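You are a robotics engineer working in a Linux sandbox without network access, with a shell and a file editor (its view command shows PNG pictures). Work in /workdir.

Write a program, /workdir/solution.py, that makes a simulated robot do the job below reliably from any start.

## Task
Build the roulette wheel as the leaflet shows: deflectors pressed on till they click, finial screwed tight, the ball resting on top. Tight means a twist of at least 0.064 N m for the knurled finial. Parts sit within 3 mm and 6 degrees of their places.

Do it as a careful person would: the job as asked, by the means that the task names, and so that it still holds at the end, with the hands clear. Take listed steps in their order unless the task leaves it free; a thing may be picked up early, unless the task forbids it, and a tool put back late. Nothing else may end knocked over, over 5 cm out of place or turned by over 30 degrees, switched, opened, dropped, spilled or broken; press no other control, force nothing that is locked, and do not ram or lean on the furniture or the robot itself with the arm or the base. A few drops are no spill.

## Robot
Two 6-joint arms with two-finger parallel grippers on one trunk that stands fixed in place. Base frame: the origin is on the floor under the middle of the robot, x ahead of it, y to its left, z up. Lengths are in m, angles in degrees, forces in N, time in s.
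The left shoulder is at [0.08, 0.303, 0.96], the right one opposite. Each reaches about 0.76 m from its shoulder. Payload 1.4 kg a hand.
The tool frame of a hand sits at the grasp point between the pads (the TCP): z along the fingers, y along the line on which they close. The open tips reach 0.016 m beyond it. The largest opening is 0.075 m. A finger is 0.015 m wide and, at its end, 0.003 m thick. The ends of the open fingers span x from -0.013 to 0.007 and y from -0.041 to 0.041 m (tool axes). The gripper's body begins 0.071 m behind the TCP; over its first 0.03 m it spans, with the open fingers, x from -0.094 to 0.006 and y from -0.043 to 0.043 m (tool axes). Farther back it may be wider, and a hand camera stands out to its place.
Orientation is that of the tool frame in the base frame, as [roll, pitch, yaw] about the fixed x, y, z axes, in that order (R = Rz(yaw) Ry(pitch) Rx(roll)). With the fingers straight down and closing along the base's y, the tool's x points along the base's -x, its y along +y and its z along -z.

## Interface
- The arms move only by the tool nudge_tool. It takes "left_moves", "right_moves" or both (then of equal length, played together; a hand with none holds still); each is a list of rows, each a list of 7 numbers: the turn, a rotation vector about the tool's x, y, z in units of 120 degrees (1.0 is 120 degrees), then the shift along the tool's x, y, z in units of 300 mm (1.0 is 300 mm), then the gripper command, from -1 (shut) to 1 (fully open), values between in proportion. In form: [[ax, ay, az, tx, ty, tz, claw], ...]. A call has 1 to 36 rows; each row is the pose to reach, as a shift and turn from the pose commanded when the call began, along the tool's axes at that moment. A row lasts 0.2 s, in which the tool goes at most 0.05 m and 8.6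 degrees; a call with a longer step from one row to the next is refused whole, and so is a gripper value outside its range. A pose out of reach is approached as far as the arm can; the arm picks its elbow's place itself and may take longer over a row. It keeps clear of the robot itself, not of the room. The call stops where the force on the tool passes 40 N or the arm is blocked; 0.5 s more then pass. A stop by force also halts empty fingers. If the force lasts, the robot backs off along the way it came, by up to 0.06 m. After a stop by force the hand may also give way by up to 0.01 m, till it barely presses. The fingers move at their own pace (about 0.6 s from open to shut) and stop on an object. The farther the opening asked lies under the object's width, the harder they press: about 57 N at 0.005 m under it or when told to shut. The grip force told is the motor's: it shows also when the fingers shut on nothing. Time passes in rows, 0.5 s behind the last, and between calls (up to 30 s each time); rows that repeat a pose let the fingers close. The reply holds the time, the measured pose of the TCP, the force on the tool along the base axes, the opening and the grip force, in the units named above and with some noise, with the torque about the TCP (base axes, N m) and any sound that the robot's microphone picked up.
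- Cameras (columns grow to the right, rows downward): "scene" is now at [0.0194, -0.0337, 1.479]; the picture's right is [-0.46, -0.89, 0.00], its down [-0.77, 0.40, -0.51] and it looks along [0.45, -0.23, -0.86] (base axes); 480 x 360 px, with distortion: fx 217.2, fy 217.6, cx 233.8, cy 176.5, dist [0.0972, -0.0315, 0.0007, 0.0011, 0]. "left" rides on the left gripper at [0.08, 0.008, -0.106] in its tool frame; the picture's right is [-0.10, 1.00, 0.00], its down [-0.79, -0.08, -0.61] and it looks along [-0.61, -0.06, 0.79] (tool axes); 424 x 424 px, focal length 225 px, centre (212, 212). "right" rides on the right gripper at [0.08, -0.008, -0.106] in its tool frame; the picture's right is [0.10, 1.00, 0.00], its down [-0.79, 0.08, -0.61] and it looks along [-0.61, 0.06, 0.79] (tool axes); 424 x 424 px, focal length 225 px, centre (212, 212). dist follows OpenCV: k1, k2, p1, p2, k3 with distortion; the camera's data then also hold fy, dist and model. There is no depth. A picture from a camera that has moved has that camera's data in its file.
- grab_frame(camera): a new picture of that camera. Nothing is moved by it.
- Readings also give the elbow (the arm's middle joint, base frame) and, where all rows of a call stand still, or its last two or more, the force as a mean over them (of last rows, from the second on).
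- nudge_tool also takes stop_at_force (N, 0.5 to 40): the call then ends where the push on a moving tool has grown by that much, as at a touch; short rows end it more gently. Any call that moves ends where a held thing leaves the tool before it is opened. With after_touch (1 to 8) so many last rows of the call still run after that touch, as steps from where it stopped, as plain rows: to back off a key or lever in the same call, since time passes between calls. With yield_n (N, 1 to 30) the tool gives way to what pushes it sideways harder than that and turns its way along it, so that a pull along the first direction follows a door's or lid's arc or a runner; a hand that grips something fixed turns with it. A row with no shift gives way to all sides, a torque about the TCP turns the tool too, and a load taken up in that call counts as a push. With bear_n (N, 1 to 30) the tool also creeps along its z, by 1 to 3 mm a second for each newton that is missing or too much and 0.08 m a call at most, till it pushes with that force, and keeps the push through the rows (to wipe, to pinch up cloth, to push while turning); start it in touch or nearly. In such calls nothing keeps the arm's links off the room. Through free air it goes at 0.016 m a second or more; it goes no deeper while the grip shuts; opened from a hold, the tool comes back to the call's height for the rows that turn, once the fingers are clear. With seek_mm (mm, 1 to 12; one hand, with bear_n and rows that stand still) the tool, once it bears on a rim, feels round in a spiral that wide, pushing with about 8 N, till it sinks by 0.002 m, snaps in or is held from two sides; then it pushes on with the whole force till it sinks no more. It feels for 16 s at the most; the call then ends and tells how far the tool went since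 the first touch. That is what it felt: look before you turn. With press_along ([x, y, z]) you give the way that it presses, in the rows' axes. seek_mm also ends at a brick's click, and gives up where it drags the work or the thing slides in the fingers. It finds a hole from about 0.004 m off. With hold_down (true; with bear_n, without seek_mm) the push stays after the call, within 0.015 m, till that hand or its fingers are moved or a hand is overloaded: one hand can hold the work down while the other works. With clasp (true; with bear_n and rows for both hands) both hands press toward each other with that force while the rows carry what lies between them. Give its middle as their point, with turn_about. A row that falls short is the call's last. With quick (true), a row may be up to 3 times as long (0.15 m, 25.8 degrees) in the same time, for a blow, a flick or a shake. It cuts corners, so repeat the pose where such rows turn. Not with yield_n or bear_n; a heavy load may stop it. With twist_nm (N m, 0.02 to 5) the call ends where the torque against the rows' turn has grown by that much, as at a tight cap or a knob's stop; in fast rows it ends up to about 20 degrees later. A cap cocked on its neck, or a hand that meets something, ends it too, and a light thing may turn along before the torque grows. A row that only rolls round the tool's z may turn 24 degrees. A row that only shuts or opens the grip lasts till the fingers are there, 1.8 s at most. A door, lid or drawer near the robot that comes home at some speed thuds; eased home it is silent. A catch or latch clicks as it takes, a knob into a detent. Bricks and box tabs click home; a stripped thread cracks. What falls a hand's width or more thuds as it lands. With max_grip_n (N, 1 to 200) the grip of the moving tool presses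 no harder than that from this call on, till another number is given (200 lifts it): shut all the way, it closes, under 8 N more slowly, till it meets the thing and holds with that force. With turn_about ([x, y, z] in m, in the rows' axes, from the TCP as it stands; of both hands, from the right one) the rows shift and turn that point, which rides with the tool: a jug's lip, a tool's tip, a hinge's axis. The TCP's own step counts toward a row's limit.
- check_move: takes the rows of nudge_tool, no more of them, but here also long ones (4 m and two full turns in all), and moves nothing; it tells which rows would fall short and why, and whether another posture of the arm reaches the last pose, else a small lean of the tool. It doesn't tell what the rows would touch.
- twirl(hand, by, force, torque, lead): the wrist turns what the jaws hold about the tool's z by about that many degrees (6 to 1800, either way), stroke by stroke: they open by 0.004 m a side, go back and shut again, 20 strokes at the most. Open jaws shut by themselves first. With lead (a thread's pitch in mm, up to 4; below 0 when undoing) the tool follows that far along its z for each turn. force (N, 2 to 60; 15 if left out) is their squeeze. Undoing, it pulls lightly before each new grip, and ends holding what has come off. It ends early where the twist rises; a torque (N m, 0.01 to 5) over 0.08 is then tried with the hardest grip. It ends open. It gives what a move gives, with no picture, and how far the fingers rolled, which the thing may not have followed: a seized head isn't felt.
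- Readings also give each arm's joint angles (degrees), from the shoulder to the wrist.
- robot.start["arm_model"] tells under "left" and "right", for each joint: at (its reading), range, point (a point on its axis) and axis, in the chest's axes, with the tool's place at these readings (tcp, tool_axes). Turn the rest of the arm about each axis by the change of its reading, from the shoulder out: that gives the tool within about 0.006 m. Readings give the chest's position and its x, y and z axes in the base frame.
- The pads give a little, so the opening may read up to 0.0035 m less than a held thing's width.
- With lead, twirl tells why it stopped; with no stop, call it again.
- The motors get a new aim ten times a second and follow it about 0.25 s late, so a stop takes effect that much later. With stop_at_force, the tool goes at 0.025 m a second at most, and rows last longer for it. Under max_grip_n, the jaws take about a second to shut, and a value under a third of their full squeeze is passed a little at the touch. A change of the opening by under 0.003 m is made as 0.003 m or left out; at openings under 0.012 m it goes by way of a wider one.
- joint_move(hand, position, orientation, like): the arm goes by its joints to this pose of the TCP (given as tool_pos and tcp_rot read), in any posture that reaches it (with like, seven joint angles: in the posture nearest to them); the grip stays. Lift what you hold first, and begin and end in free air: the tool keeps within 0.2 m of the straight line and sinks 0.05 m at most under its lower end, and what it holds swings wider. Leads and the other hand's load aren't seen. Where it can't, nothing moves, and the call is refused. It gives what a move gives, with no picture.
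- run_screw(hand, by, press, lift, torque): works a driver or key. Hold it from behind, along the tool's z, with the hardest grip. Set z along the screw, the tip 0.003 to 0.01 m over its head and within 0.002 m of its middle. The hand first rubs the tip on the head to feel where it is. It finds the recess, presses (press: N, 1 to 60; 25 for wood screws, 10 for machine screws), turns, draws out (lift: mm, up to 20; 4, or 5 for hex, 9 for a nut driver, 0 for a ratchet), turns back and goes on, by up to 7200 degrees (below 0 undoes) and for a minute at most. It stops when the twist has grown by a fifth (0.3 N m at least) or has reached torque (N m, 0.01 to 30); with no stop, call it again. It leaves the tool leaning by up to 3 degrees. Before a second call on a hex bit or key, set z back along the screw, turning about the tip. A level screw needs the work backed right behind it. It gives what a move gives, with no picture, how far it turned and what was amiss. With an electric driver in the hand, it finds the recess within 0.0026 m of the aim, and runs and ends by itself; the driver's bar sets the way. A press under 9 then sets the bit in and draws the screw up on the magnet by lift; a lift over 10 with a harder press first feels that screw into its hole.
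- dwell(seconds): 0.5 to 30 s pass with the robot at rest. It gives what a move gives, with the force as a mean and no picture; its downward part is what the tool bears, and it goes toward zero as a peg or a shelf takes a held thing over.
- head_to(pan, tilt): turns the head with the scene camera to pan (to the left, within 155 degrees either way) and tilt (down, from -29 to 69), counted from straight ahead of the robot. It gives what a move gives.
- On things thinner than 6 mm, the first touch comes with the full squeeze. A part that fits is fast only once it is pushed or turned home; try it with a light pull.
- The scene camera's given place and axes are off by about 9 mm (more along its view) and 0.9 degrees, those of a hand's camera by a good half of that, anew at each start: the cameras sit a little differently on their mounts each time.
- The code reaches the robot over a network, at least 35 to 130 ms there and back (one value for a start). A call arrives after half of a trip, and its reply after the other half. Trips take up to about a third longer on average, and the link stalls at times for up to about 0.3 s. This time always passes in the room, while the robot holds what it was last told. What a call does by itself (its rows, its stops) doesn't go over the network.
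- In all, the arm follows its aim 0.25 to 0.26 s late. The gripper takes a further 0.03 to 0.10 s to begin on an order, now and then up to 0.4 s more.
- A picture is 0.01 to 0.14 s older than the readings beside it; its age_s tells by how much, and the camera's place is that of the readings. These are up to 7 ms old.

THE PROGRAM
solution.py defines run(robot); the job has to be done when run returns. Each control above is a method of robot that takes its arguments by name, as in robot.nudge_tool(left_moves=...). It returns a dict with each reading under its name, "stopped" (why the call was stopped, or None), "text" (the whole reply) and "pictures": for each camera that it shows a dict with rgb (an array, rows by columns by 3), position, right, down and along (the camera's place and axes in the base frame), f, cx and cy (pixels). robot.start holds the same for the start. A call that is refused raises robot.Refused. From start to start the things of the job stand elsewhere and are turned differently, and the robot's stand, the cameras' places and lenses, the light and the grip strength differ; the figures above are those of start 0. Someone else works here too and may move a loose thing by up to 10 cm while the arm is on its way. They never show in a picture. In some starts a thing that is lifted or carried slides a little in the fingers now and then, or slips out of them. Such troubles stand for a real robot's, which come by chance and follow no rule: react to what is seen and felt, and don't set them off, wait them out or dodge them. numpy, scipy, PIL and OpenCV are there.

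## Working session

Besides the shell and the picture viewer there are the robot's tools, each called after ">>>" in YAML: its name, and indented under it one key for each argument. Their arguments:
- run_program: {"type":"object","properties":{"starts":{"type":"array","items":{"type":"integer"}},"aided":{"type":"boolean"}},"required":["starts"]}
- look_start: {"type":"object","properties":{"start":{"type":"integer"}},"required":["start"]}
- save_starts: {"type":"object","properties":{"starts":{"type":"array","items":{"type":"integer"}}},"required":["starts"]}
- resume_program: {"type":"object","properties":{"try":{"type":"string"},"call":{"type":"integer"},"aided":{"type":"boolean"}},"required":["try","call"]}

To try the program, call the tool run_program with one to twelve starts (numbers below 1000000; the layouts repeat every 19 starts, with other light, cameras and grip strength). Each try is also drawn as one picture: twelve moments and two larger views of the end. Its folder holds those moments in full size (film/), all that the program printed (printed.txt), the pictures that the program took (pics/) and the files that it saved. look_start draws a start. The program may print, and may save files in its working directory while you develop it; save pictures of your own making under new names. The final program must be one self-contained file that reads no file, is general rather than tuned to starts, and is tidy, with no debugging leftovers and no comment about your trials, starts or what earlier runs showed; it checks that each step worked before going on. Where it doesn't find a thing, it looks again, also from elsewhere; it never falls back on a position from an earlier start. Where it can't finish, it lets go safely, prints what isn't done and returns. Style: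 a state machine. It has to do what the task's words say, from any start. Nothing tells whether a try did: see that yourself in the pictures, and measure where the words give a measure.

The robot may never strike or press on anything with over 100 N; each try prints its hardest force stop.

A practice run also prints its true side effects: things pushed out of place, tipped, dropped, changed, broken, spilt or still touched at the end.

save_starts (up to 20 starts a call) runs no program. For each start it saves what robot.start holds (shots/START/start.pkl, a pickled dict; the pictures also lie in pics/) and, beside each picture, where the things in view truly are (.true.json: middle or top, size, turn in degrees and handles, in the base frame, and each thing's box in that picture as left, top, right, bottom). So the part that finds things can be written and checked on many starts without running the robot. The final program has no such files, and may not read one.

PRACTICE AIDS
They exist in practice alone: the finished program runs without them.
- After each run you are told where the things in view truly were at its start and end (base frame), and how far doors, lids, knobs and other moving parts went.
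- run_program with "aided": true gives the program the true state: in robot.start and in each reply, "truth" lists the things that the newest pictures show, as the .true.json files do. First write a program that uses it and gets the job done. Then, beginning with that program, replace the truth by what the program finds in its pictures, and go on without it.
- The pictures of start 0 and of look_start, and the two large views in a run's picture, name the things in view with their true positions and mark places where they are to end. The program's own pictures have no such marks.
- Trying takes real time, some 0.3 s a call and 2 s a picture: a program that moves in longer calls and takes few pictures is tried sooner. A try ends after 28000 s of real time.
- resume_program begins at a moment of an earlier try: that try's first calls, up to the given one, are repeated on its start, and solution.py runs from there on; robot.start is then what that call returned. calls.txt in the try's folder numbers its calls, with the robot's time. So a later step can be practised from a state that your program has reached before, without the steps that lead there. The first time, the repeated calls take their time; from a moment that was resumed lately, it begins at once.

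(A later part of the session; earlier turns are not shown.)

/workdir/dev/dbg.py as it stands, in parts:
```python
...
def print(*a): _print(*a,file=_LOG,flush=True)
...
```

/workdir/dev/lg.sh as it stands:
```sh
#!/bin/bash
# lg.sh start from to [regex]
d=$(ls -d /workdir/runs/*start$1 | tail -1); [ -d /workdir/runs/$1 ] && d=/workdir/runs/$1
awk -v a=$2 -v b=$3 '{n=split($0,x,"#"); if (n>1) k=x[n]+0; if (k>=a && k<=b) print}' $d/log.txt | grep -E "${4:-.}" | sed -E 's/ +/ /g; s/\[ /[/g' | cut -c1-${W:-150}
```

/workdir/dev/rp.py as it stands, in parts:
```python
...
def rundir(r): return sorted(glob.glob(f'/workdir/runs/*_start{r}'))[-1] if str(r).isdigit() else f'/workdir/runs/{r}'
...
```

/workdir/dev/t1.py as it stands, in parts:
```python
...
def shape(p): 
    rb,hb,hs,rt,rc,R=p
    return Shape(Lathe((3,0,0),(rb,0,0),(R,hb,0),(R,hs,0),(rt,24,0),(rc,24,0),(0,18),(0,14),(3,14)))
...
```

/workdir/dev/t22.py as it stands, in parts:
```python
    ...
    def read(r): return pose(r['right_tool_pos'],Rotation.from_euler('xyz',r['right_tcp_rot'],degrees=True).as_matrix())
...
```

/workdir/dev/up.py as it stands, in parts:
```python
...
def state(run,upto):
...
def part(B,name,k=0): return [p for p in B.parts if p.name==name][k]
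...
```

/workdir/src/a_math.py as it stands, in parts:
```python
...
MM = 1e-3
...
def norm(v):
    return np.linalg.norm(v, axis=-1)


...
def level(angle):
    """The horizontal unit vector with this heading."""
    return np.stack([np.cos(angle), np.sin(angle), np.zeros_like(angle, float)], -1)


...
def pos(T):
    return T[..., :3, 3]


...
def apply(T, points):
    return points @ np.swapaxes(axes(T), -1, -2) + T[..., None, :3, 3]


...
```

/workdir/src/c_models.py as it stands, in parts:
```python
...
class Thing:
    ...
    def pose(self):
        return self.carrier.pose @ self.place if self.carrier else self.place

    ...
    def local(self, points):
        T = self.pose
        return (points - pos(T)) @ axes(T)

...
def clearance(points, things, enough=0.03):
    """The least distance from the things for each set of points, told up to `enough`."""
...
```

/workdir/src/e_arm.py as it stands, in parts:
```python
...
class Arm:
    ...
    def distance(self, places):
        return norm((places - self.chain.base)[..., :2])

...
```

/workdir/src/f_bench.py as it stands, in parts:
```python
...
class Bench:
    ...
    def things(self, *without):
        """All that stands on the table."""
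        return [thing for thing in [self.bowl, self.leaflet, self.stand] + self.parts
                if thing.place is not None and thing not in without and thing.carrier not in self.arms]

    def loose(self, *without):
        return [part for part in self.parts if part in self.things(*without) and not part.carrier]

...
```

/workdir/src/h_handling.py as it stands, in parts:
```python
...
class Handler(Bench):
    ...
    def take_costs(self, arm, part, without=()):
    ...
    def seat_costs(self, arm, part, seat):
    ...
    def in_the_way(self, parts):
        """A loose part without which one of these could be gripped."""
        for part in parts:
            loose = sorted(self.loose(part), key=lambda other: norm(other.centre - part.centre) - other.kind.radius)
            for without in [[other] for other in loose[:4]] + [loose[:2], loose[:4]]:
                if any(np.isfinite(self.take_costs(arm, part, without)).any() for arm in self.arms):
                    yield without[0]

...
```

View /workdir/runs/061_start74/film.png

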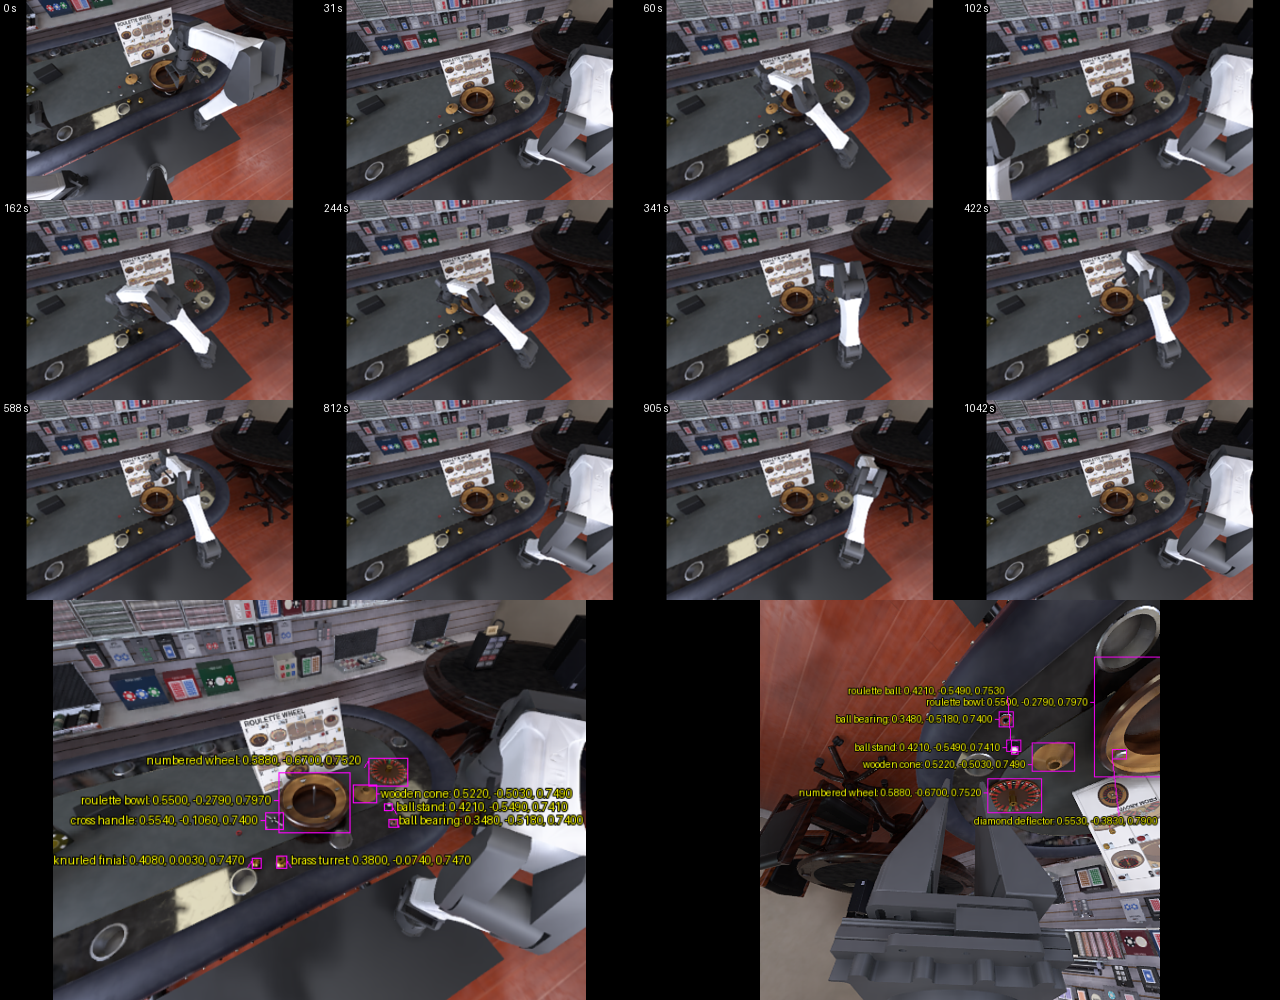

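```bash
cd /workdir; cat runs/061_start74/printed.txt | cut -c1-300 | head -30; W=150 dev/lg.sh 74 0 2000 'STATE|carry|found|:' | head -120; cat layouts.txt | head -60
```

```text
left ['spacer', 'bearing', 'wheel', 'cone', 'turret', 'cross', 'collar', 'finial', 'ball'] cpu 164
STATE START 13 0.00 cpu 0 #0
STATE FIND_BOWL 13 4.40 cpu 0 #4
FIND_BOWL: the right camera did not see the bowl where it was
STATE RECOVER 13 23.60 cpu 2 #14
STATE CHOOSE 13 26.50 cpu 2 #15
STATE FIND_BOWL 13 26.50 cpu 2 #15
STATE CHOOSE 13 45.20 cpu 4 #26
STATE SURVEY 13 45.20 cpu 4 #26
found wheel [0.58 -0.68 0.75] 0.09 #69
found cone [0.58 -0.08 0.76] 10.51 #71
found turret [0.38 -0.08 0.75] 0.02 #73
found finial [0.41 -0. 0.75] 0.02 #73
found bearing [0.34 -0.52 0.74] 0.00 #77
found collar [0.55 0.02 0.74] 0.01 #77
found ball [0.41 -0.55 0.75] 0.00 #77
found spacer [0.32 -0.53 0.75] 79.36 #81
found deflector [0.47 -0.06 0.74] 0.03 #81
found deflector [0.48 0.03 0.74] 0.01 #81
found deflector [0.54 0.1 0.74] 0.01 #81
found deflector [0.65 -0.07 0.74] 0.01 #85
STATE CHOOSE 13 221.90 cpu 61 #85
carry cone 2.71 right 33.00 table [0.44 -0.47 0.73] #85
STATE INSPECT 13 221.90 cpu 69 #85
STATE CHOOSE 13 231.40 cpu 69 #87
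carry cone 2.71 right 33.00 table [0.52 -0.51 0.73] #87
STATE PICK 13 231.40 cpu 76 #87
STATE SET_DOWN 13 255.60 cpu 77 #103
STATE CHOOSE 13 271.80 cpu 78 #112
STATE SEARCH 13 271.80 cpu 78 #112
found cross [0.55 -0.11 0.74] 0.01 #121
STATE CHOOSE 13 288.10 cpu 82 #121
carry spacer 4.40 right 53.00 table [0.52 -0.05 0.73] #121
STATE INSPECT 13 288.10 cpu 90 #121
STATE CHOOSE 13 304.20 cpu 91 #125
carry spacer 3.40 right 90.00 table [0.34 -0.47 0.75] #125
STATE PICK 13 304.20 cpu 95 #125
PICK: the spacer does not show under the hand
STATE RECOVER 13 313.00 cpu 96 #128
STATE CHOOSE 13 316.40 cpu 96 #129
carry spacer inf None None table None #129
STATE INSPECT 13 316.40 cpu 96 #129
STATE CHOOSE 13 326.10 cpu 96 #135
STATE SEARCH 13 326.10 cpu 96 #135
STATE CHOOSE 13 351.30 cpu 102 #149
carry deflector 1.68 right 1.00 seat [-0. -0.1 0.05] #149
STATE INSPECT 13 351.30 cpu 103 #149
STATE CHOOSE 13 357.90 cpu 104 #153
carry deflector 1.68 right 1.00 seat [-0. -0.1 0.05] #153
STATE PICK 13 357.90 cpu 104 #153
STATE FIT 13 371.40 cpu 106 #164
STATE VERIFY 13 392.70 cpu 107 #180
STATE CHOOSE 12 392.70 cpu 107 #181
carry deflector 2.68 right 21.00 seat [0.1 0. 0.05] #181
STATE INSPECT 12 392.70 cpu 107 #181
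STATE CHOOSE 12 396.50 cpu 108 #183
carry deflector 2.68 right 21.00 seat [0.1 0. 0.05] #183
STATE PICK 12 396.50 cpu 108 #183
STATE FIT 12 413.80 cpu 109 #199
STATE VERIFY 12 438.10 cpu 110 #214
STATE CHOOSE 11 438.10 cpu 111 #215
carry deflector 4.25 left 25.00 table [0.38 -0.17 0.73] #215
STATE INSPECT 11 438.10 cpu 112 #215
STATE CHOOSE 11 443.70 cpu 112 #218
carry deflector 4.17 left 21.00 table [0.47 -0.03 0.73] #218
STATE PICK 11 443.70 cpu 113 #218
STATE SET_DOWN 11 443.70 cpu 114 #229
STATE CHOOSE 11 443.70 cpu 114 #239
carry deflector 2.26 right -3.00 seat [-0.1 0. 0.05] #239
STATE INSPECT 11 443.70 cpu 114 #239
STATE CHOOSE 11 443.70 cpu 115 #241
carry deflector 2.26 right -3.00 seat [-0.1 0. 0.05] #241
STATE PICK 11 443.70 cpu 115 #241
STATE FIT 11 504.20 cpu 116 #254
STATE VERIFY 11 527.40 cpu 117 #273
STATE CHOOSE 10 527.40 cpu 118 #274
carry deflector 10.04 right 41.00 table [0.44 -0.63 0.73] #274
STATE INSPECT 10 527.40 cpu 118 #274
STATE CHOOSE 10 532.60 cpu 118 #276
carry deflector 10.02 right 41.00 table [0.44 -0.6 0.73] #276
STATE PICK 10 532.60 cpu 119 #276
STATE SET_DOWN 10 548.20 cpu 120 #291
STATE CHOOSE 10 564.20 cpu 120 #301
carry deflector 7.85 right 49.00 seat [0. 0.1 0.05] #301
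STATE INSPECT 10 564.20 cpu 121 #301
STATE CHOOSE 10 567.30 cpu 122 #303
carry deflector 7.85 right 49.00 seat [0. 0.1 0.05] #303
STATE PICK 10 567.30 cpu 122 #303
STATE FIT 10 581.90 cpu 123 #316
STATE VERIFY 10 609.00 cpu 124 #335
STATE CHOOSE 9 609.00 cpu 124 #336
STATE SEARCH 9 609.00 cpu 124 #336
STATE SURVEY 9 609.00 cpu 124 #336
found spacer [0.64 -0.4 0.74] 0.01 #401
STATE CHOOSE 9 755.80 cpu 139 #401
carry spacer inf None None table None #401
STATE INSPECT 9 755.80 cpu 139 #401
STATE CHOOSE 9 758.00 cpu 139 #403
STATE SEARCH 9 758.00 cpu 141 #403
STATE SURVEY 9 758.00 cpu 141 #403
STATE CHOOSE 9 875.80 cpu 151 #460
STATE SEARCH 9 875.80 cpu 152 #460
STATE SURVEY 9 875.80 cpu 152 #460
STATE CHOOSE 9 1033.40 cpu 162 #526
STATE SEARCH 9 1033.40 cpu 164 #526
STATE FINISH 9 1033.40 cpu 164 #526
Not done: spacer, bearing, wheel, cone, turret, cross, collar, finial, ball
--- 0 [-27.3, 59.6] [0.3164, 0.3472, 0.9707] [0.1586, -0.5402, 1.0134] [0.0, -0.0, 0.9599]
  roulette bowl        [0.434, -0.383, 0.797] [0.278, 0.278, 0.124] yaw -90.0 tilt 0 
  white spacer         [0.35, -0.636, 0.741] [0.022, 0.022, 0.012] yaw 166.0 tilt 0 
  ball bearing         [0.315, -0.682, 0.74] [0.03, 0.03, 0.01] yaw -172.0 tilt 0 
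  numbered wheel       [0.505, -0.65, 0.752] [0.17, 0.17, 0.034] yaw -94.0 tilt 0 
  wooden cone          [0.319, -0.162, 0.749] [0.098, 0.098, 0.028] yaw -94.0 tilt 0 
  brass turret         [0.41, -0.05, 0.747] [0.036, 0.036, 0.025] yaw 104.0 tilt 0 
  cross handle         [0.44, -0.15, 0.74] [0.071, 0.071, 0.011] yaw 177.0 tilt 0 
  red collar           [0.562, -0.026, 0.738] [0.02, 0.02, 0.007] yaw -53.0 tilt 0 
  roulette ball        [0.35, -0.57, 0.753] [0.016, 0.016, 0.016] yaw -119.0 tilt 0 
  knurled finial       [0.581, -0.119, 0.747] [0.026, 0.026, 0.024] yaw -111.0 tilt 0 
  diamond deflector    [0.468, -0.038, 0.74] [0.025, 0.012, 0.01] yaw 63.0 tilt 0 
  diamond deflector    [0.504, 0.044, 0.74] [0.025, 0.012, 0.01] yaw 151.0 tilt 0 
  ball stand           [0.35, -0.57, 0.741] [0.032, 0.032, 0.012] yaw -119.0 tilt 0 
  brown chip carrier   [0.556, 0.67, 0.87] [0.166, 0.11, 0.271] yaw -60.0 tilt 0 {'handles': [[0.556, 0.67, 1.0]]}
--- 1 [-33.4, 50.5] [0.3171, 0.3484, 0.9717] [0.2485, -0.3834, 0.9726] [-0.0001, 0.0, 0.96]
  roulette bowl        [0.393, -0.383, 0.797] [0.278, 0.278, 0.124] yaw -93.0 tilt 0 
  white spacer         [0.325, -0.644, 0.741] [0.022, 0.022, 0.012] yaw -124.0 tilt 0 
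  numbered wheel       [0.45, -0.681, 0.752] [0.17, 0.17, 0.034] yaw -89.0 tilt 0 
  wooden cone          [0.556, -0.096, 0.755] [0.098, 0.098, 0.028] yaw 133.0 tilt 7 
  brass turret         [0.492, 0.017, 0.747] [0.036, 0.036, 0.025] yaw -102.0 tilt 0 
  cross handle         [0.532, -0.16, 0.741] [0.071, 0.071, 0.011] yaw -102.0 tilt 0 
  red collar           [0.507, 0.053, 0.738] [0.02, 0.02, 0.007] yaw 150.0 tilt 0 
  roulette ball        [0.262, -0.577, 0.753] [0.016, 0.016, 0.016] yaw -104.0 tilt 0 
  knurled finial       [0.385, -0.049, 0.747] [0.026, 0.026, 0.024] yaw -178.0 tilt 0 
  diamond deflector    [0.459, -0.181, 0.74] [0.025, 0.012, 0.01] yaw -84.0 tilt 0 
  diamond deflector    [0.411, -0.189, 0.74] [0.025, 0.012, 0.01] yaw -124.0 tilt 0 
  diamond deflector    [0.393, 0.051, 0.74] [0.025, 0.012, 0.01] yaw 53.0 tilt 0 
  diamond deflector    [0.374, -0.143, 0.74] [0.025, 0.012, 0.01] yaw 102.0 tilt 0 
  ball stand           [0.262, -0.577, 0.741] [0.032, 0.032, 0.012] yaw -104.0 tilt 0 
  price card           [0.528, 0.625, 0.96] [0.07, 0.032, 0.04] yaw -62.0 tilt 0 
  brown chip carrier   [0.506, 0.67, 0.87] [0.166, 0.11, 0.271] yaw -60.0 tilt 0 {'handles': [[0.506, 0.67, 1.0]]}
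--- 2 [8.7, 60.0] [0.2934, 0.2641, 1.0299] [0.2944, -0.413, 0.9707] [0.0001, -0.0, 0.9599]
  roulette bowl        [0.535, 0.002, 0.797] [0.278, 0.278, 0.124] yaw -45.0 tilt 0 
  white spacer         [0.703, -0.256, 0.741] [0.022, 0.022, 0.012] yaw 141.0 tilt 0 
  ball bearing         [0.602, -0.245, 0.74] [0.03, 0.03, 0.01] yaw 100.0 tilt 0 
  numbered wheel       [0.789, -0.128, 0.752] [0.17, 0.17, 0.034] yaw -52.0 tilt 0 
  wooden cone          [0.316, 0.107, 0.749] [0.098, 0.098, 0.028] yaw -19.0 tilt 0 
  brass turret         [0.508, 0.237, 0.747] [0.036, 0.036, 0.025] yaw -134.0 tilt 0 
  cross handle         [0.447, 0.208, 0.74] [0.071, 0.071, 0.011] yaw -48.0 tilt 0 
  red collar           [0.393, 0.105, 0.738] [0.02, 0.02, 0.007] yaw -134.0 tilt 0 
  roulette ball        [0.672, -0.194, 0.753] [0.016, 0.016, 0.016] yaw -46.0 tilt 0 
  knurled finial       [0.272, 0.349, 0.747] [0.026, 0.026, 0.024] yaw -32.0 tilt 0 
  diamond deflector    [0.389, 0.294, 0.74] [0.025, 0.012, 0.01] yaw 169.0 tilt 0 
  diamond deflector    [0.406, 0.15, 0.74] [0.025, 0.012, 0.01] yaw 99.0 tilt 0 
  diamond deflector    [0.287, 0.235, 0.74] [0.025, 0.012, 0.01] yaw -167.0 tilt 0 
  diamond deflector    [0.353, 0.249, 0.74] [0.025, 0.012, 0.01] yaw 111.0 tilt 0 
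  roulette leaflet     [0.68, 0.302, 0.868] [0.42, 0.193, 0.265] yaw -47.0 tilt 0 
--- 3 [-42.1, 52.9] [0.3155, 0.347, 0.971] [0.3044, -0.338, 1.0011] [0.0, -0.0001, 0.96]
  roulette bowl        [0.367, -0.317, 0.797] [0.278, 0.278, 0.124] yaw -92.0 tilt 0 
  white spacer         [0.429, -0.496, 0.741] [0.022, 0.022, 0.012] yaw -48.0 tilt 0 
  numbered wheel       [0.429, -0.66, 0.752] [0.17, 0.17, 0.034] yaw -112.0 tilt 0 
  wooden cone          [0.346, -0.102, 0.755] [0.098, 0.098, 0.028] yaw -86.0 tilt 7 
  brass turret         [0.571, -0.101, 0.747] [0.036, 0.036, 0.025] yaw -62.0 tilt 0 
  cross handle         [0.421, -0.065, 0.74] [0.071, 0.071, 0.011] yaw -60.0 tilt 0 
  red collar           [0.575, -0.143, 0.738] [0.02, 0.02, 0.007] yaw 55.0 tilt 0 
  roulette ball        [0.258, -0.502, 0.753] [0.016, 0.016, 0.016] yaw -112.0 tilt 0 
  knurled finial       [0.258, -0.124, 0.747] [0.026, 0.026, 0.024] yaw 122.0 tilt 0 
  diamond deflector    [0.368, -0.144, 0.74] [0.025, 0.012, 0.01] yaw -157.0 tilt 0 
  diamond deflector    [0.44, 0.014, 0.74] [0.025, 0.012, 0.01] yaw -98.0 tilt 0 
```

```bash
cd /workdir; cat dev/t_worker.py; cat dev/rp.py; OMP_NUM_THREADS=1 timeout 500 python3 dev/t_worker.py 2>&1 | cut -c1-170 | tail -50
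```

```text
import glob,pickle,numpy as np,os,re
seen=set()
for d in sorted(glob.glob('/workdir/runs/0[2-9]*')):
    if not os.path.exists(d+'/log.pkl'): continue
    try: s,log,_=pickle.load(open(d+'/log.pkl','rb'))
    except Exception as e: continue
    st=int(d.split('start')[-1]); known={}; grips=[]
    def note(T,i):
        for t in T:
            n=t['name']; c=np.array(t['centre'])
            if c[2]>0.765 and 'bowl' not in n or not re.search('roulette|spacer|bearing|wheel|cone|turret|cross|collar|finial|deflector|stand',n): continue
            K=known.setdefault(n,[])
            if all(np.linalg.norm(c[:2]-k[:2])>0.02 for k in K):
                if len(K)>=(4 if 'defl' in n else 1) and not any(np.linalg.norm(g[:2]-k[:2])<0.03 for g in grips for k in K) and (st,n) not in seen:
                    seen.add((st,n)); k=min(K,key=lambda k:np.linalg.norm(k-c)); b=known['roulette bowl'][-1]
                    print(os.path.basename(d),st%19,i,n,k[:2],c[:2],'by %.0f'%(np.linalg.norm(c-k)*1e3),'to bowl %.0f'%(np.linalg.norm((c-b)[:2])*1e3),'r %.2f'%min(np.linalg.norm(c[:2]-[0.06,y]) for y in(0.3,-0.3)))
                K.append(c)
    note(s.get('truth') or [],0)
    for i,(n,kw,r,_) in enumerate(log):
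        if 'refused' in r: continue
        if 'max_grip_n' in kw: grips.append(np.array(r[('left' if 'left_moves' in kw else 'right')+'_tool_pos']))
        if r.get('truth'): note(r['truth'],i+1)
"""replay(run, upto): runs the run's own program on its logged replies; returns the namespace"""
import pickle,os,sys,glob
class Stop(BaseException): pass
class Fake:
    class Refused(Exception): pass
    def __init__(s,start,log,upto): s.start=start; s.log=log; s.k=0; s.upto=upto
    def __getattr__(s,name):
        def call(**kw):
            if s.k>=min(s.upto,len(s.log)): raise Stop()
            n,_,rep,_=s.log[s.k]; s.k+=1
            assert n==name,(n,name,s.k)
            if 'refused' in rep: raise s.Refused(rep['refused'])
            return rep
        return call
def rundir(r): return sorted(glob.glob(f'/workdir/runs/*_start{r}'))[-1] if str(r).isdigit() else f'/workdir/runs/{r}'
def replay(run,upto=10**9):
    d=rundir(run); start,log,_=pickle.load(open(d+'/log.pkl','rb'))
    src=open(d+'/solution.py').read(); src=src[:src.index('import pickle, time')]+open('/workdir/dev/dbg.py').read()
    w='/tmp/rp/'+os.path.basename(d); os.makedirs(w,exist_ok=True); os.chdir(w); ns={'__name__':'__main__'}; exec(compile(src,'sol','exec'),ns)
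    try: ns['run'](Fake(start,log,upto))
    except Stop as e: ns["_exc"]=e
    os.chdir('/workdir'); return ns
if __name__=='__main__':
    ns=replay(sys.argv[1],int(sys.argv[2]) if len(sys.argv)>2 else 10**9); d=rundir(sys.argv[1])
    pickle.dump(ns['ROBOT'].marks,open(d+'/marks.pkl','wb')); os.system(f'cp /tmp/rp/{os.path.basename(d)}/log.txt {d}/log2.txt')
023_start2 2 9 roulette bowl [0.535 0.002] [ 0.571 -0.049] by 62 to bowl 62 r 0.57
031_start16 16 330 wooden cone [ 0.354 -0.079] [ 0.405 -0.136] by 76 to bowl 195 r 0.38
032_start17 17 54 knurled finial [0.408 0.003] [0.409 0.069] by 66 to bowl 404 r 0.42
035_start12 12 7 roulette bowl [ 0.409 -0.33 ] [ 0.416 -0.386] by 56 to bowl 56 r 0.37
036_start15 15 280 ball bearing [ 0.298 -0.679] [ 0.375 -0.38 ] by 309 to bowl 0 r 0.33
036_start5 5 68 wooden cone [ 0.412 -0.03 ] [ 0.371 -0.061] by 51 to bowl 276 r 0.39
037_start0 0 382 roulette bowl [ 0.434 -0.383] [ 0.522 -0.236] by 171 to bowl 171 r 0.47
037_start0 0 384 knurled finial [ 0.581 -0.119] [ 0.595 -0.104] by 21 to bowl 151 r 0.57
037_start0 0 386 cross handle [ 0.44 -0.15] [ 0.445 -0.106] by 44 to bowl 113 r 0.43
037_start0 0 388 brass turret [ 0.41 -0.05] [ 0.373 -0.01 ] by 54 to bowl 131 r 0.43
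037_start1 1 356 roulette bowl [ 0.393 -0.383] [ 0.332 -0.559] by 187 to bowl 186 r 0.38
037_start1 1 368 numbered wheel [ 0.45  -0.681] [ 0.499 -0.695] by 51 to bowl 148 r 0.59
037_start11 11 127 diamond deflector [0.47  0.117] [0.414 0.134] by 59 to bowl 466 r 0.39
037_start8 8 420 roulette bowl [ 0.425 -0.33 ] [ 0.468 -0.505] by 181 to bowl 180 r 0.46
037_start8 8 420 ball stand [ 0.374 -0.513] [ 0.357 -0.545] by 36 to bowl 118 r 0.39
037_start8 8 447 numbered wheel [ 0.526 -0.684] [ 0.545 -0.7  ] by 25 to bowl 194 r 0.63
037_start8 8 455 wooden cone [ 0.364 -0.064] [ 0.355 -0.03 ] by 35 to bowl 142 r 0.40
040_start0 0 200 white spacer [ 0.35  -0.636] [ 0.415 -0.562] by 98 to bowl 180 r 0.44
040_start15 15 22 numbered wheel [ 0.444 -0.718] [ 0.483 -0.672] by 60 to bowl 311 r 0.56
042_start1 1 119 diamond deflector [ 0.459 -0.181] [ 0.484 -0.233] by 58 to bowl 175 r 0.43
042_start6 6 86 wooden cone [0.317 0.171] [0.222 0.186] by 96 to bowl 316 r 0.20
044_start44 6 220 cross handle [0.441 0.262] [0.459 0.286] by 30 to bowl 257 r 0.40
045_start48 10 68 brass turret [0.449 0.03 ] [0.37  0.018] by 80 to bowl 380 r 0.42
046_start41 3 122 cross handle [ 0.421 -0.065] [ 0.47  -0.102] by 61 to bowl 238 r 0.46
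046_start47 9 59 wooden cone [ 0.438 -0.068] [ 0.387 -0.041] by 58 to bowl 285 r 0.42
046_start48 10 73 numbered wheel [ 0.567 -0.615] [ 0.559 -0.657] by 43 to bowl 326 r 0.61
047_start54 16 9 roulette bowl [ 0.425 -0.33 ] [ 0.419 -0.397] by 67 to bowl 67 r 0.37
047_start55 17 61 numbered wheel [ 0.588 -0.67 ] [ 0.557 -0.668] by 31 to bowl 348 r 0.62
047_start67 10 57 numbered wheel [ 0.567 -0.615] [ 0.56 -0.67] by 55 to bowl 339 r 0.62
058_start9 9 59 ball bearing [ 0.305 -0.555] [ 0.323 -0.64 ] by 87 to bowl 343 r 0.43
060_start13 13 205 numbered wheel [ 0.772 -0.138] [ 0.747 -0.145] by 26 to bowl 240 r 0.70
060_start2 2 217 numbered wheel [ 0.789 -0.128] [ 0.757 -0.132] by 32 to bowl 259 r 0.72
061_start70 13 388 numbered wheel [ 0.772 -0.138] [ 0.747 -0.159] by 33 to bowl 249 r 0.70
061_start72 15 52 numbered wheel [ 0.444 -0.718] [ 0.445 -0.78 ] by 62 to bowl 406 r 0.62
061_start72 15 362 ball bearing [ 0.298 -0.679] [ 0.375 -0.38 ] by 309 to bowl 0 r 0.33
061_start73 16 55 diamond deflector [ 0.484 -0.001] [0.568 0.013] by 85 to bowl 372 r 0.58
061_start74 17 9 roulette bowl [ 0.475 -0.33 ] [ 0.551 -0.279] by 92 to bowl 92 r 0.49
061_start78 2 393 numbered wheel [ 0.789 -0.128] [ 0.753 -0.128] by 36 to bowl 254 r 0.71
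061_start82 6 86 diamond deflector [0.27  0.288] [0.23  0.326] by 55 to bowl 398 r 0.17
061_start83 7 9 roulette bowl [0.554 0.011] [ 0.599 -0.012] by 51 to bowl 51 r 0.61
```

```bash
cd /workdir; cat > dev/t_mc0.py <<'E'
exec(open('/workdir/dev/up.py').read())
import re,glob
for st in sys.argv[1:]:
    d=rp.rundir(st); L=open(d+'/log.txt').read().split('\n')
    k=[int(l.split('#')[-1]) for l in L if l.startswith('carry deflector')][0]
    B=state(os.path.basename(d),k); print(os.path.basename(d),k,[p.name for p in B.parts if p.place is None],flush=True)
E
export OMP_NUM_THREADS=1; (python3 dev/t_mc0.py 70 71 72 73 74 > /tmp/mc0a.txt 2>&1 &) ; python3 dev/t_mc0.py 75 76 78 82 83; sleep 20; cat /tmp/mc0a.txt
```

```text
061_start75 83 []
061_start76 63 []
061_start78 75 []
061_start82 85 []
061_start83 88 []
061_start70 78 []
061_start71 69 []
061_start72 95 []
061_start73 56 []
```

```bash
cd /workdir; cat /tmp/mc0a.txt | tail -1; cat > dev/t_mc.py <<'E'
"""Monte Carlo of the worker's move: which moves leave a part without a grasp"""
exec(open('/workdir/dev/up.py').read())
import glob,collections
rng=np.random.default_rng(int(sys.argv[1])); N=int(sys.argv[2]); count=collections.Counter()
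def status(B,p):
    if any(np.isfinite(B.take_costs(a,p)).any() for a in B.arms): return 'ok'
    if next(B.in_the_way([p]),None): return 'clear'
    r=min(a.distance(p.centre) for a in B.arms); others=B.loose(p)
    for name,w in (('many',others),('bowl',others+[B.bowl]),('leaflet',others+[B.leaflet]),('stand',others+[B.stand]),('all',B.things())):
        if any(np.isfinite(B.take_costs(a,p,w)).any() for a in B.arms): return name
    return 'near' if r<0.3 else 'far' if r>0.6 else 'other'
for f in sorted(glob.glob('/tmp/state_061*')):
    run,k=f[11:-4].rsplit('_',1)
    if int(k)>160: continue
    B=state(run,int(k))
    for t in [B.bowl]*3+[p for p in B.loose() if not p.askew and p.name!='ball']:
        home=t.place
        for n in range(N):
            for _ in range(50):
                d=rng.uniform(0.03,0.1)*level(rng.uniform(0,6.28)); T=pose(d)@home
                if clearance(apply(T,t.shape.points)[None],B.things(t))[0]>5*MM and T[0,3]>0.17+0.5*t.shape.reach and B.leaflet.local(pos(T))[1]<-0.1: break
            else: continue
            t.place=T; border=B.border
            B.border=ConvexHull(np.vstack(B.ground+[apply(T,t.shape.points)[:,:2]])).equations
            S=[(p,status(B,p)) for p in B.loose() if (p is t or norm((p.centre-t.centre)[:2])<t.shape.reach+0.08)]
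            if t is B.bowl:
                for kind,seat in B.todo:
                    p=part(B,kind.name)
                    if not any(np.isfinite(B.seat_costs(a,p,seat)).any() for a in B.arms): S.append((p,'seat'))
            bad=[(p,s) for p,s in S if s not in('ok','clear')]
            count['all']+=1; count['bad']+=bool(bad)
            for p,s in bad:
                count[s]+=1; print(run,t.name,pos(T)[:2],p.name,s,'r %.2f'%min(a.distance(p.centre) for a in B.arms),'bowl %.0f'%(1e3*norm((p.centre-B.bowl.centre)[:2])),'leaf',B.leaflet.local(p.centre)[:2],flush=True)
            t.place=home; B.border=border
print(count)
E
export OMP_NUM_THREADS=1; (timeout 550 python3 dev/t_mc.py 1 3 > /tmp/mc1.txt 2>&1 &) ; time timeout 550 python3 dev/t_mc.py 2 3 > /tmp/mc2.txt 2>&1; sleep 10; cat /tmp/mc1.txt /tmp/mc2.txt | cut -c5-120
```

```text
061_start74 149 ['spacer']
start70 bowl [ 0.54 -0.1 ] bearing bowl r 0.62 bowl 184 leaf [ 0.22 -0.42]
start70 bowl [ 0.54 -0.1 ] ball bowl r 0.58 bowl 118 leaf [ 0.15 -0.41]
start70 bowl [0.61 0.02] deflector seat r 0.29 bowl 351 leaf [-0.32 -0.22]
start70 wheel [ 0.83 -0.21] wheel far r 0.77 bowl 344 leaf [ 0.34 -0.32]
start70 wheel [ 0.82 -0.14] wheel far r 0.78 bowl 299 leaf [ 0.29 -0.27]
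start70 wheel [ 0.86 -0.16] wheel far r 0.81 bowl 340 leaf [ 0.33 -0.27]
start71 bowl [ 0.43 -0.4 ] ball bowl r 0.38 bowl 123 leaf [ 0.17 -0.35]
start72 bowl [ 0.29 -0.35] deflector seat r 0.42 bowl 302 leaf [-0.43 -0.2 ]
start72 bowl [ 0.31 -0.38] deflector seat r 0.42 bowl 316 leaf [-0.43 -0.2 ]
start74 deflector [ 0.67 -0.17] deflector bowl r 0.63 bowl 173 leaf [-0.16 -0.12]
start75 bowl [ 0.31 -0.41] ball bowl r 0.30 bowl 102 leaf [ 0.14 -0.46]
start75 bowl [ 0.31 -0.41] deflector seat r 0.41 bowl 417 leaf [-0.35 -0.31]
start75 bowl [ 0.31 -0.34] deflector seat r 0.41 bowl 342 leaf [-0.35 -0.31]
start75 bowl [ 0.3  -0.36] deflector seat r 0.41 bowl 363 leaf [-0.35 -0.31]
start75 bowl [ 0.31 -0.27] deflector seat r 0.41 bowl 272 leaf [-0.35 -0.31]
start75 bowl [ 0.4  -0.35] collar bowl r 0.49 bowl 139 leaf [ 0.02 -0.16]
start75 bowl [ 0.3  -0.31] deflector seat r 0.41 bowl 313 leaf [-0.35 -0.31]
start76 bowl [ 0.37 -0.45] ball bowl r 0.39 bowl 116 leaf [ 0.27 -0.36]
start78 bowl [0.61 0.  ] wheel far r 0.75 bowl 223 leaf [ 0.39 -0.22]
start78 bowl [ 0.54 -0.09] ball bowl r 0.62 bowl 167 leaf [ 0.35 -0.35]
start78 wheel [ 0.8  -0.07] wheel far r 0.78 bowl 277 leaf [ 0.36 -0.17]
start78 wheel [ 0.79 -0.16] wheel far r 0.74 bowl 301 leaf [ 0.41 -0.24]
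start78 wheel [ 0.85 -0.2 ] wheel far r 0.80 bowl 375 leaf [ 0.48 -0.22]
start78 spacer [ 0.78 -0.25] spacer far r 0.73 bowl 358 leaf [ 0.48 -0.31]
start82 turret [0.19 0.07] turret near r 0.27 bowl 311 leaf [-0.38 -0.49]
start82 deflector [0.57 0.15] deflector bowl r 0.53 bowl 149 leaf [-0.15 -0.17]
start83 bowl [ 0.56 -0.03] ball bowl r 0.58 bowl 154 leaf [ 0.19 -0.33]
start83 bowl [ 0.63 -0.02] ball bowl r 0.58 bowl 151 leaf [ 0.19 -0.33]
start83 bowl [ 0.63 -0.02] deflector seat r 0.41 bowl 253 leaf [-0.18 -0.3 ]
start83 wheel [ 0.8 -0.2] wheel far r 0.75 bowl 272 leaf [ 0.31 -0.2 ]
start83 wheel [ 0.83 -0.19] wheel far r 0.78 bowl 288 leaf [ 0.32 -0.17]
ter({'all': 444, 'bad': 28, 'bowl': 11, 'far': 10, 'seat': 9, 'near': 1})
start70 bowl [0.63 0.05] deflector seat r 0.29 bowl 348 leaf [-0.32 -0.22]
start70 bowl [ 0.52 -0.05] ball bowl r 0.58 bowl 158 leaf [ 0.15 -0.41]
start70 wheel [ 0.82 -0.16] wheel far r 0.77 bowl 310 leaf [ 0.3  -0.29]
start70 wheel [ 0.8  -0.11] wheel far r 0.76 bowl 273 leaf [ 0.26 -0.26]
start70 turret [0.2  0.27] turret near r 0.14 bowl 449 leaf [-0.46 -0.29]
start70 turret [0.19 0.24] turret near r 0.15 bowl 433 leaf [-0.44 -0.32]
start72 bowl [ 0.31 -0.36] deflector seat r 0.42 bowl 306 leaf [-0.43 -0.2 ]
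start72 bowl [ 0.3  -0.38] deflector seat r 0.42 bowl 324 leaf [-0.43 -0.2 ]
start72 bowl [ 0.31 -0.35] deflector seat r 0.42 bowl 289 leaf [-0.43 -0.2 ]
start75 bowl [ 0.31 -0.27] deflector seat r 0.41 bowl 271 leaf [-0.35 -0.31]
start75 bowl [ 0.41 -0.37] collar bowl r 0.49 bowl 139 leaf [ 0.02 -0.16]
start75 bowl [ 0.3  -0.32] deflector seat r 0.41 bowl 324 leaf [-0.35 -0.31]
start75 bowl [ 0.31 -0.3 ] deflector seat r 0.41 bowl 304 leaf [-0.35 -0.31]
start75 bowl [ 0.28 -0.35] deflector seat r 0.41 bowl 358 leaf [-0.35 -0.31]
start78 bowl [ 0.57 -0.07] wheel far r 0.75 bowl 222 leaf [ 0.39 -0.22]
start78 bowl [ 0.57 -0.07] ball bowl r 0.62 bowl 152 leaf [ 0.35 -0.35]
start78 bowl [0.6  0.04] deflector seat r 0.38 bowl 226 leaf [-0.08 -0.3 ]
start78 wheel [ 0.78 -0.1 ] wheel far r 0.75 bowl 265 leaf [ 0.36 -0.2 ]
start78 wheel [ 0.8  -0.09] wheel far r 0.77 bowl 276 leaf [ 0.36 -0.18]
start82 wheel [ 0.8  -0.09] wheel far r 0.77 bowl 322 leaf [ 0.18 -0.21]
start82 wheel [ 0.8 -0.1] wheel far r 0.76 bowl 328 leaf [ 0.19 -0.22]
start83 bowl [ 0.61 -0.05] ball bowl r 0.58 bowl 119 leaf [ 0.19 -0.33]
start83 bowl [ 0.61 -0.05] deflector seat r 0.41 bowl 267 leaf [-0.18 -0.3 ]
start83 bowl [ 0.56 -0.04] ball bowl r 0.58 bowl 149 leaf [ 0.19 -0.33]
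start83 bowl [ 0.55 -0.04] ball bowl r 0.58 bowl 152 leaf [ 0.19 -0.33]
start83 wheel [ 0.82 -0.2 ] wheel far r 0.76 bowl 288 leaf [ 0.32 -0.19]
ter({'all': 444, 'bad': 24, 'seat': 10, 'far': 8, 'bowl': 6, 'near': 2})
real	8m45.236s
user	8m26.785s
sys	0m2.712s
```

```bash
cd /workdir; mkdir -p dev/bak/s048; cp src/* dev/bak/s048/; cat dev/p.py; cat src/b_shapes.py | sed -n 1,154p; cat dev/only_wheel.py
```

```text
import re
def sub(f,a,b,n=1):
    s=open(f).read(); assert s.count(a)>=1,(f,a[:60]); assert n==0 or s.count(a)==1,('many',a[:60]); open(f,'w').write(s.replace(a,b))
def between(f,a,b,new):
    s=open(f).read(); i=s.index(a); j=s.index(b,i+1) if b else len(s); open(f,'w').write(s[:i]+new+s[j:])


# -------------------------------------------------------------------------------------- shapes
# A solid tells its signed distance from points, and the edges that it shows to an eye, as rows of
# point, tangent and side: 1 or -1 where it is known which side of the edge is brighter, else 0.

NO_EDGES = np.zeros((0, 7))


def line_edge(a, b, spacing, side=0):
    count = max(1, round(norm(b - a) / spacing))
    points = a + np.outer((np.arange(count) + 0.5) / count, b - a)
    return np.column_stack([points, np.tile(unit(b - a), (count, 1)), np.full(count, side)])


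def ring_edge(radius, height, spacing, side=0):
    count = int(np.clip(2 * math.pi * radius / spacing, 10, 100))
    angle = np.arange(count) * 2 * math.pi / count
    return np.column_stack([radius * level(angle) + height * UP, level(angle + math.pi / 2),
                            np.full(count, side)])


def carry_edges(T, edges):
    return np.column_stack([apply(T, edges[:, :3]), edges[:, 3:6] @ axes(T).T, edges[:, 6]])


class Lathe:
    """A solid of revolution, from its outline: radius and height in mm, anticlockwise.

    A third number marks a corner that shows as an edge, and gives its side (1: brighter inside).
    """
    CELL, MARGIN = 0.1 * MM, 30

    def __init__(self, *outline, sides=True):
        self.sides = sides
        self.corners = np.array([c[:2] for c in outline], float) * MM
        self.creases = [(c[0] * MM, c[1] * MM, c[2]) for c in outline if len(c) > 2]
        cells = np.round(self.corners / self.CELL).astype(np.int32) + self.MARGIN
        cells[self.corners[:, 0] == 0, 0] = 0
        solid = np.zeros(cells.max(0)[::-1] + self.MARGIN, np.uint8)
        cv2.fillPoly(solid, [cells], 1)
        self.map = self.CELL * (cv2.distanceTransform(1 - solid, cv2.DIST_L2, 5)
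                                - cv2.distanceTransform(solid, cv2.DIST_L2, 5))
        self.points = np.vstack([ring_edge(r, z, 4 * MM)[:, :3] for r, z in self.corners])

    def distance(self, p):
        column = np.hypot(p[..., 0], p[..., 1]) / self.CELL + self.MARGIN
        row = p[..., 2] / self.CELL + self.MARGIN
        i, j = np.clip(row, 0, len(self.map) - 1), np.minimum(column, self.map.shape[1] - 1)
        near = self.map[(i + 0.5).astype(int), (j + 0.5).astype(int)]
        beyond = np.hypot(row - i, column - j) * self.CELL
        return np.where(beyond > 0, np.hypot(near, beyond), near)

    def edges(self, eye, spacing):
        found = [NO_EDGES] + [ring_edge(r, z, spacing, side) for r, z, side in self.creases]
        for (r0, z0), (r1, z1) in zip(self.corners, np.roll(self.corners, -1, 0)):
            if self.sides and z1 - z0 > 2 * MM:
                cosine = (r0 + (r1 - r0) / (z1 - z0) * (eye[2] - z0)) / max(norm(eye[:2]), 1e-6)
                for sign in (1, -1) if abs(cosine) < 1 else ():
                    out = level(heading(eye) + sign * math.acos(cosine))
                    found.append(line_edge(r0 * out + z0 * UP, r1 * out + z1 * UP, spacing))
        return np.vstack(found)


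class Block:
    """The convex hull of some corners, given in mm."""

    def __init__(self, corners, spacing=4 * MM):
        hull = ConvexHull(np.array(corners, float) * MM)
        self.corners = hull.points
        self.planes = np.unique(hull.equations.round(6), axis=0)
        self.creases = [hull.points[np.delete(hull.simplices[face], k)]
                        for face, others in enumerate(hull.neighbors) for k, other in enumerate(others)
                        if other > face and hull.equations[face, :3] @ hull.equations[other, :3] < 0.97]
        self.points = np.vstack([self.corners, self.edges(None, spacing)[:, :3]])

    def distance(self, p):
        return (p @ self.planes[:, :3].T + self.planes[:, 3]).max(-1)

    def edges(self, eye, spacing):
        return np.vstack([line_edge(a, b, spacing) for a, b in self.creases])


class Ball:
    def __init__(self, radius, side=0):
        self.radius, self.side = radius * MM, side
        self.points = self.radius * unit(np.array([p for p in np.ndindex(3, 3, 3) if p != (1, 1, 1)]) - 1.0)

    def distance(self, p):
        return norm(p) - self.radius

    def edges(self, eye, spacing):
        height = self.radius ** 2 / max(norm(eye), 1.1 * self.radius)
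        ring = ring_edge(math.sqrt(self.radius ** 2 - height ** 2), height, spacing, self.side)
        return carry_edges(pose(R=swing_onto(UP, eye)), ring)


class Wire:
    """Straight edges alone, for things whose volume does not matter."""

    def __init__(self, lines):
        self.lines = np.array(lines, float)
        self.points = self.lines.reshape(-1, 3)

    def distance(self, p):
        return np.ones(p.shape[:-1])

    def edges(self, eye, spacing):
        return np.vstack([line_edge(a, b, spacing) for a, b in self.lines])


def swing_onto(a, b):
    """The least rotation that turns direction a into direction b."""
    axis = np.cross(a, b)
    return rot(unit(axis) * np.arctan2(norm(axis), dot(a, b))[..., None])


class Shape:
    """A union of solids, each given alone or with its pose."""

    def __init__(self, *solids):
        self.solids = [s if isinstance(s, tuple) else (s, np.eye(4)) for s in solids]
        self.points = np.vstack([apply(T, solid.points) for solid, T in self.solids])
        self.centre = (self.points.min(0) + self.points.max(0)) / 2
        self.reach = norm(self.points - self.centre).max()

    def distance(self, p):
        return np.min([solid.distance((p - pos(T)) @ axes(T)) for solid, T in self.solids], 0)

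    def hides(self, points, eye):
        """Which of the points this shape hides from the eye."""
        ray = unit(eye - points)
        nearest = dot(self.centre - points, ray)
        half = np.sqrt(np.maximum(self.reach ** 2 - dot(self.centre - points, self.centre - points)
                                  + nearest ** 2, 0))
        enter, leave = np.maximum(nearest - half, 0), np.minimum(nearest + half, norm(eye - points))
        hidden = leave > enter
        along = enter[hidden, None] + np.outer((leave - enter)[hidden], np.linspace(0.08, 1, 40) ** 1.7)
        inside = self.distance(points[hidden, None] + along[..., None] * ray[hidden, None]) < -0.3 * MM
        hidden[hidden] = inside.any(1)
        return hidden

    def edges(self, eye, spacing):
        edges = np.vstack([carry_edges(T, solid.edges((eye - pos(T)) @ axes(T), spacing))
                           for solid, T in self.solids])
        return edges[~self.hides(edges[:, :3], eye)]


def box(xs, ys, zs):
    return [(x, y, z) for x in xs for y in ys for z in zs]


def at_mm(x, y, z, turn=(0, 0, 0)):
    return pose(np.array([x, y, z]) * MM, rot(turn))

_i0=Builder.__init__
def _i1(self,robot):
    _i0(self,robot); self.todo=[s for s in self.todo if s[0].name in ('spacer','bearing','wheel','cone')]
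Builder.__init__=_i1
```

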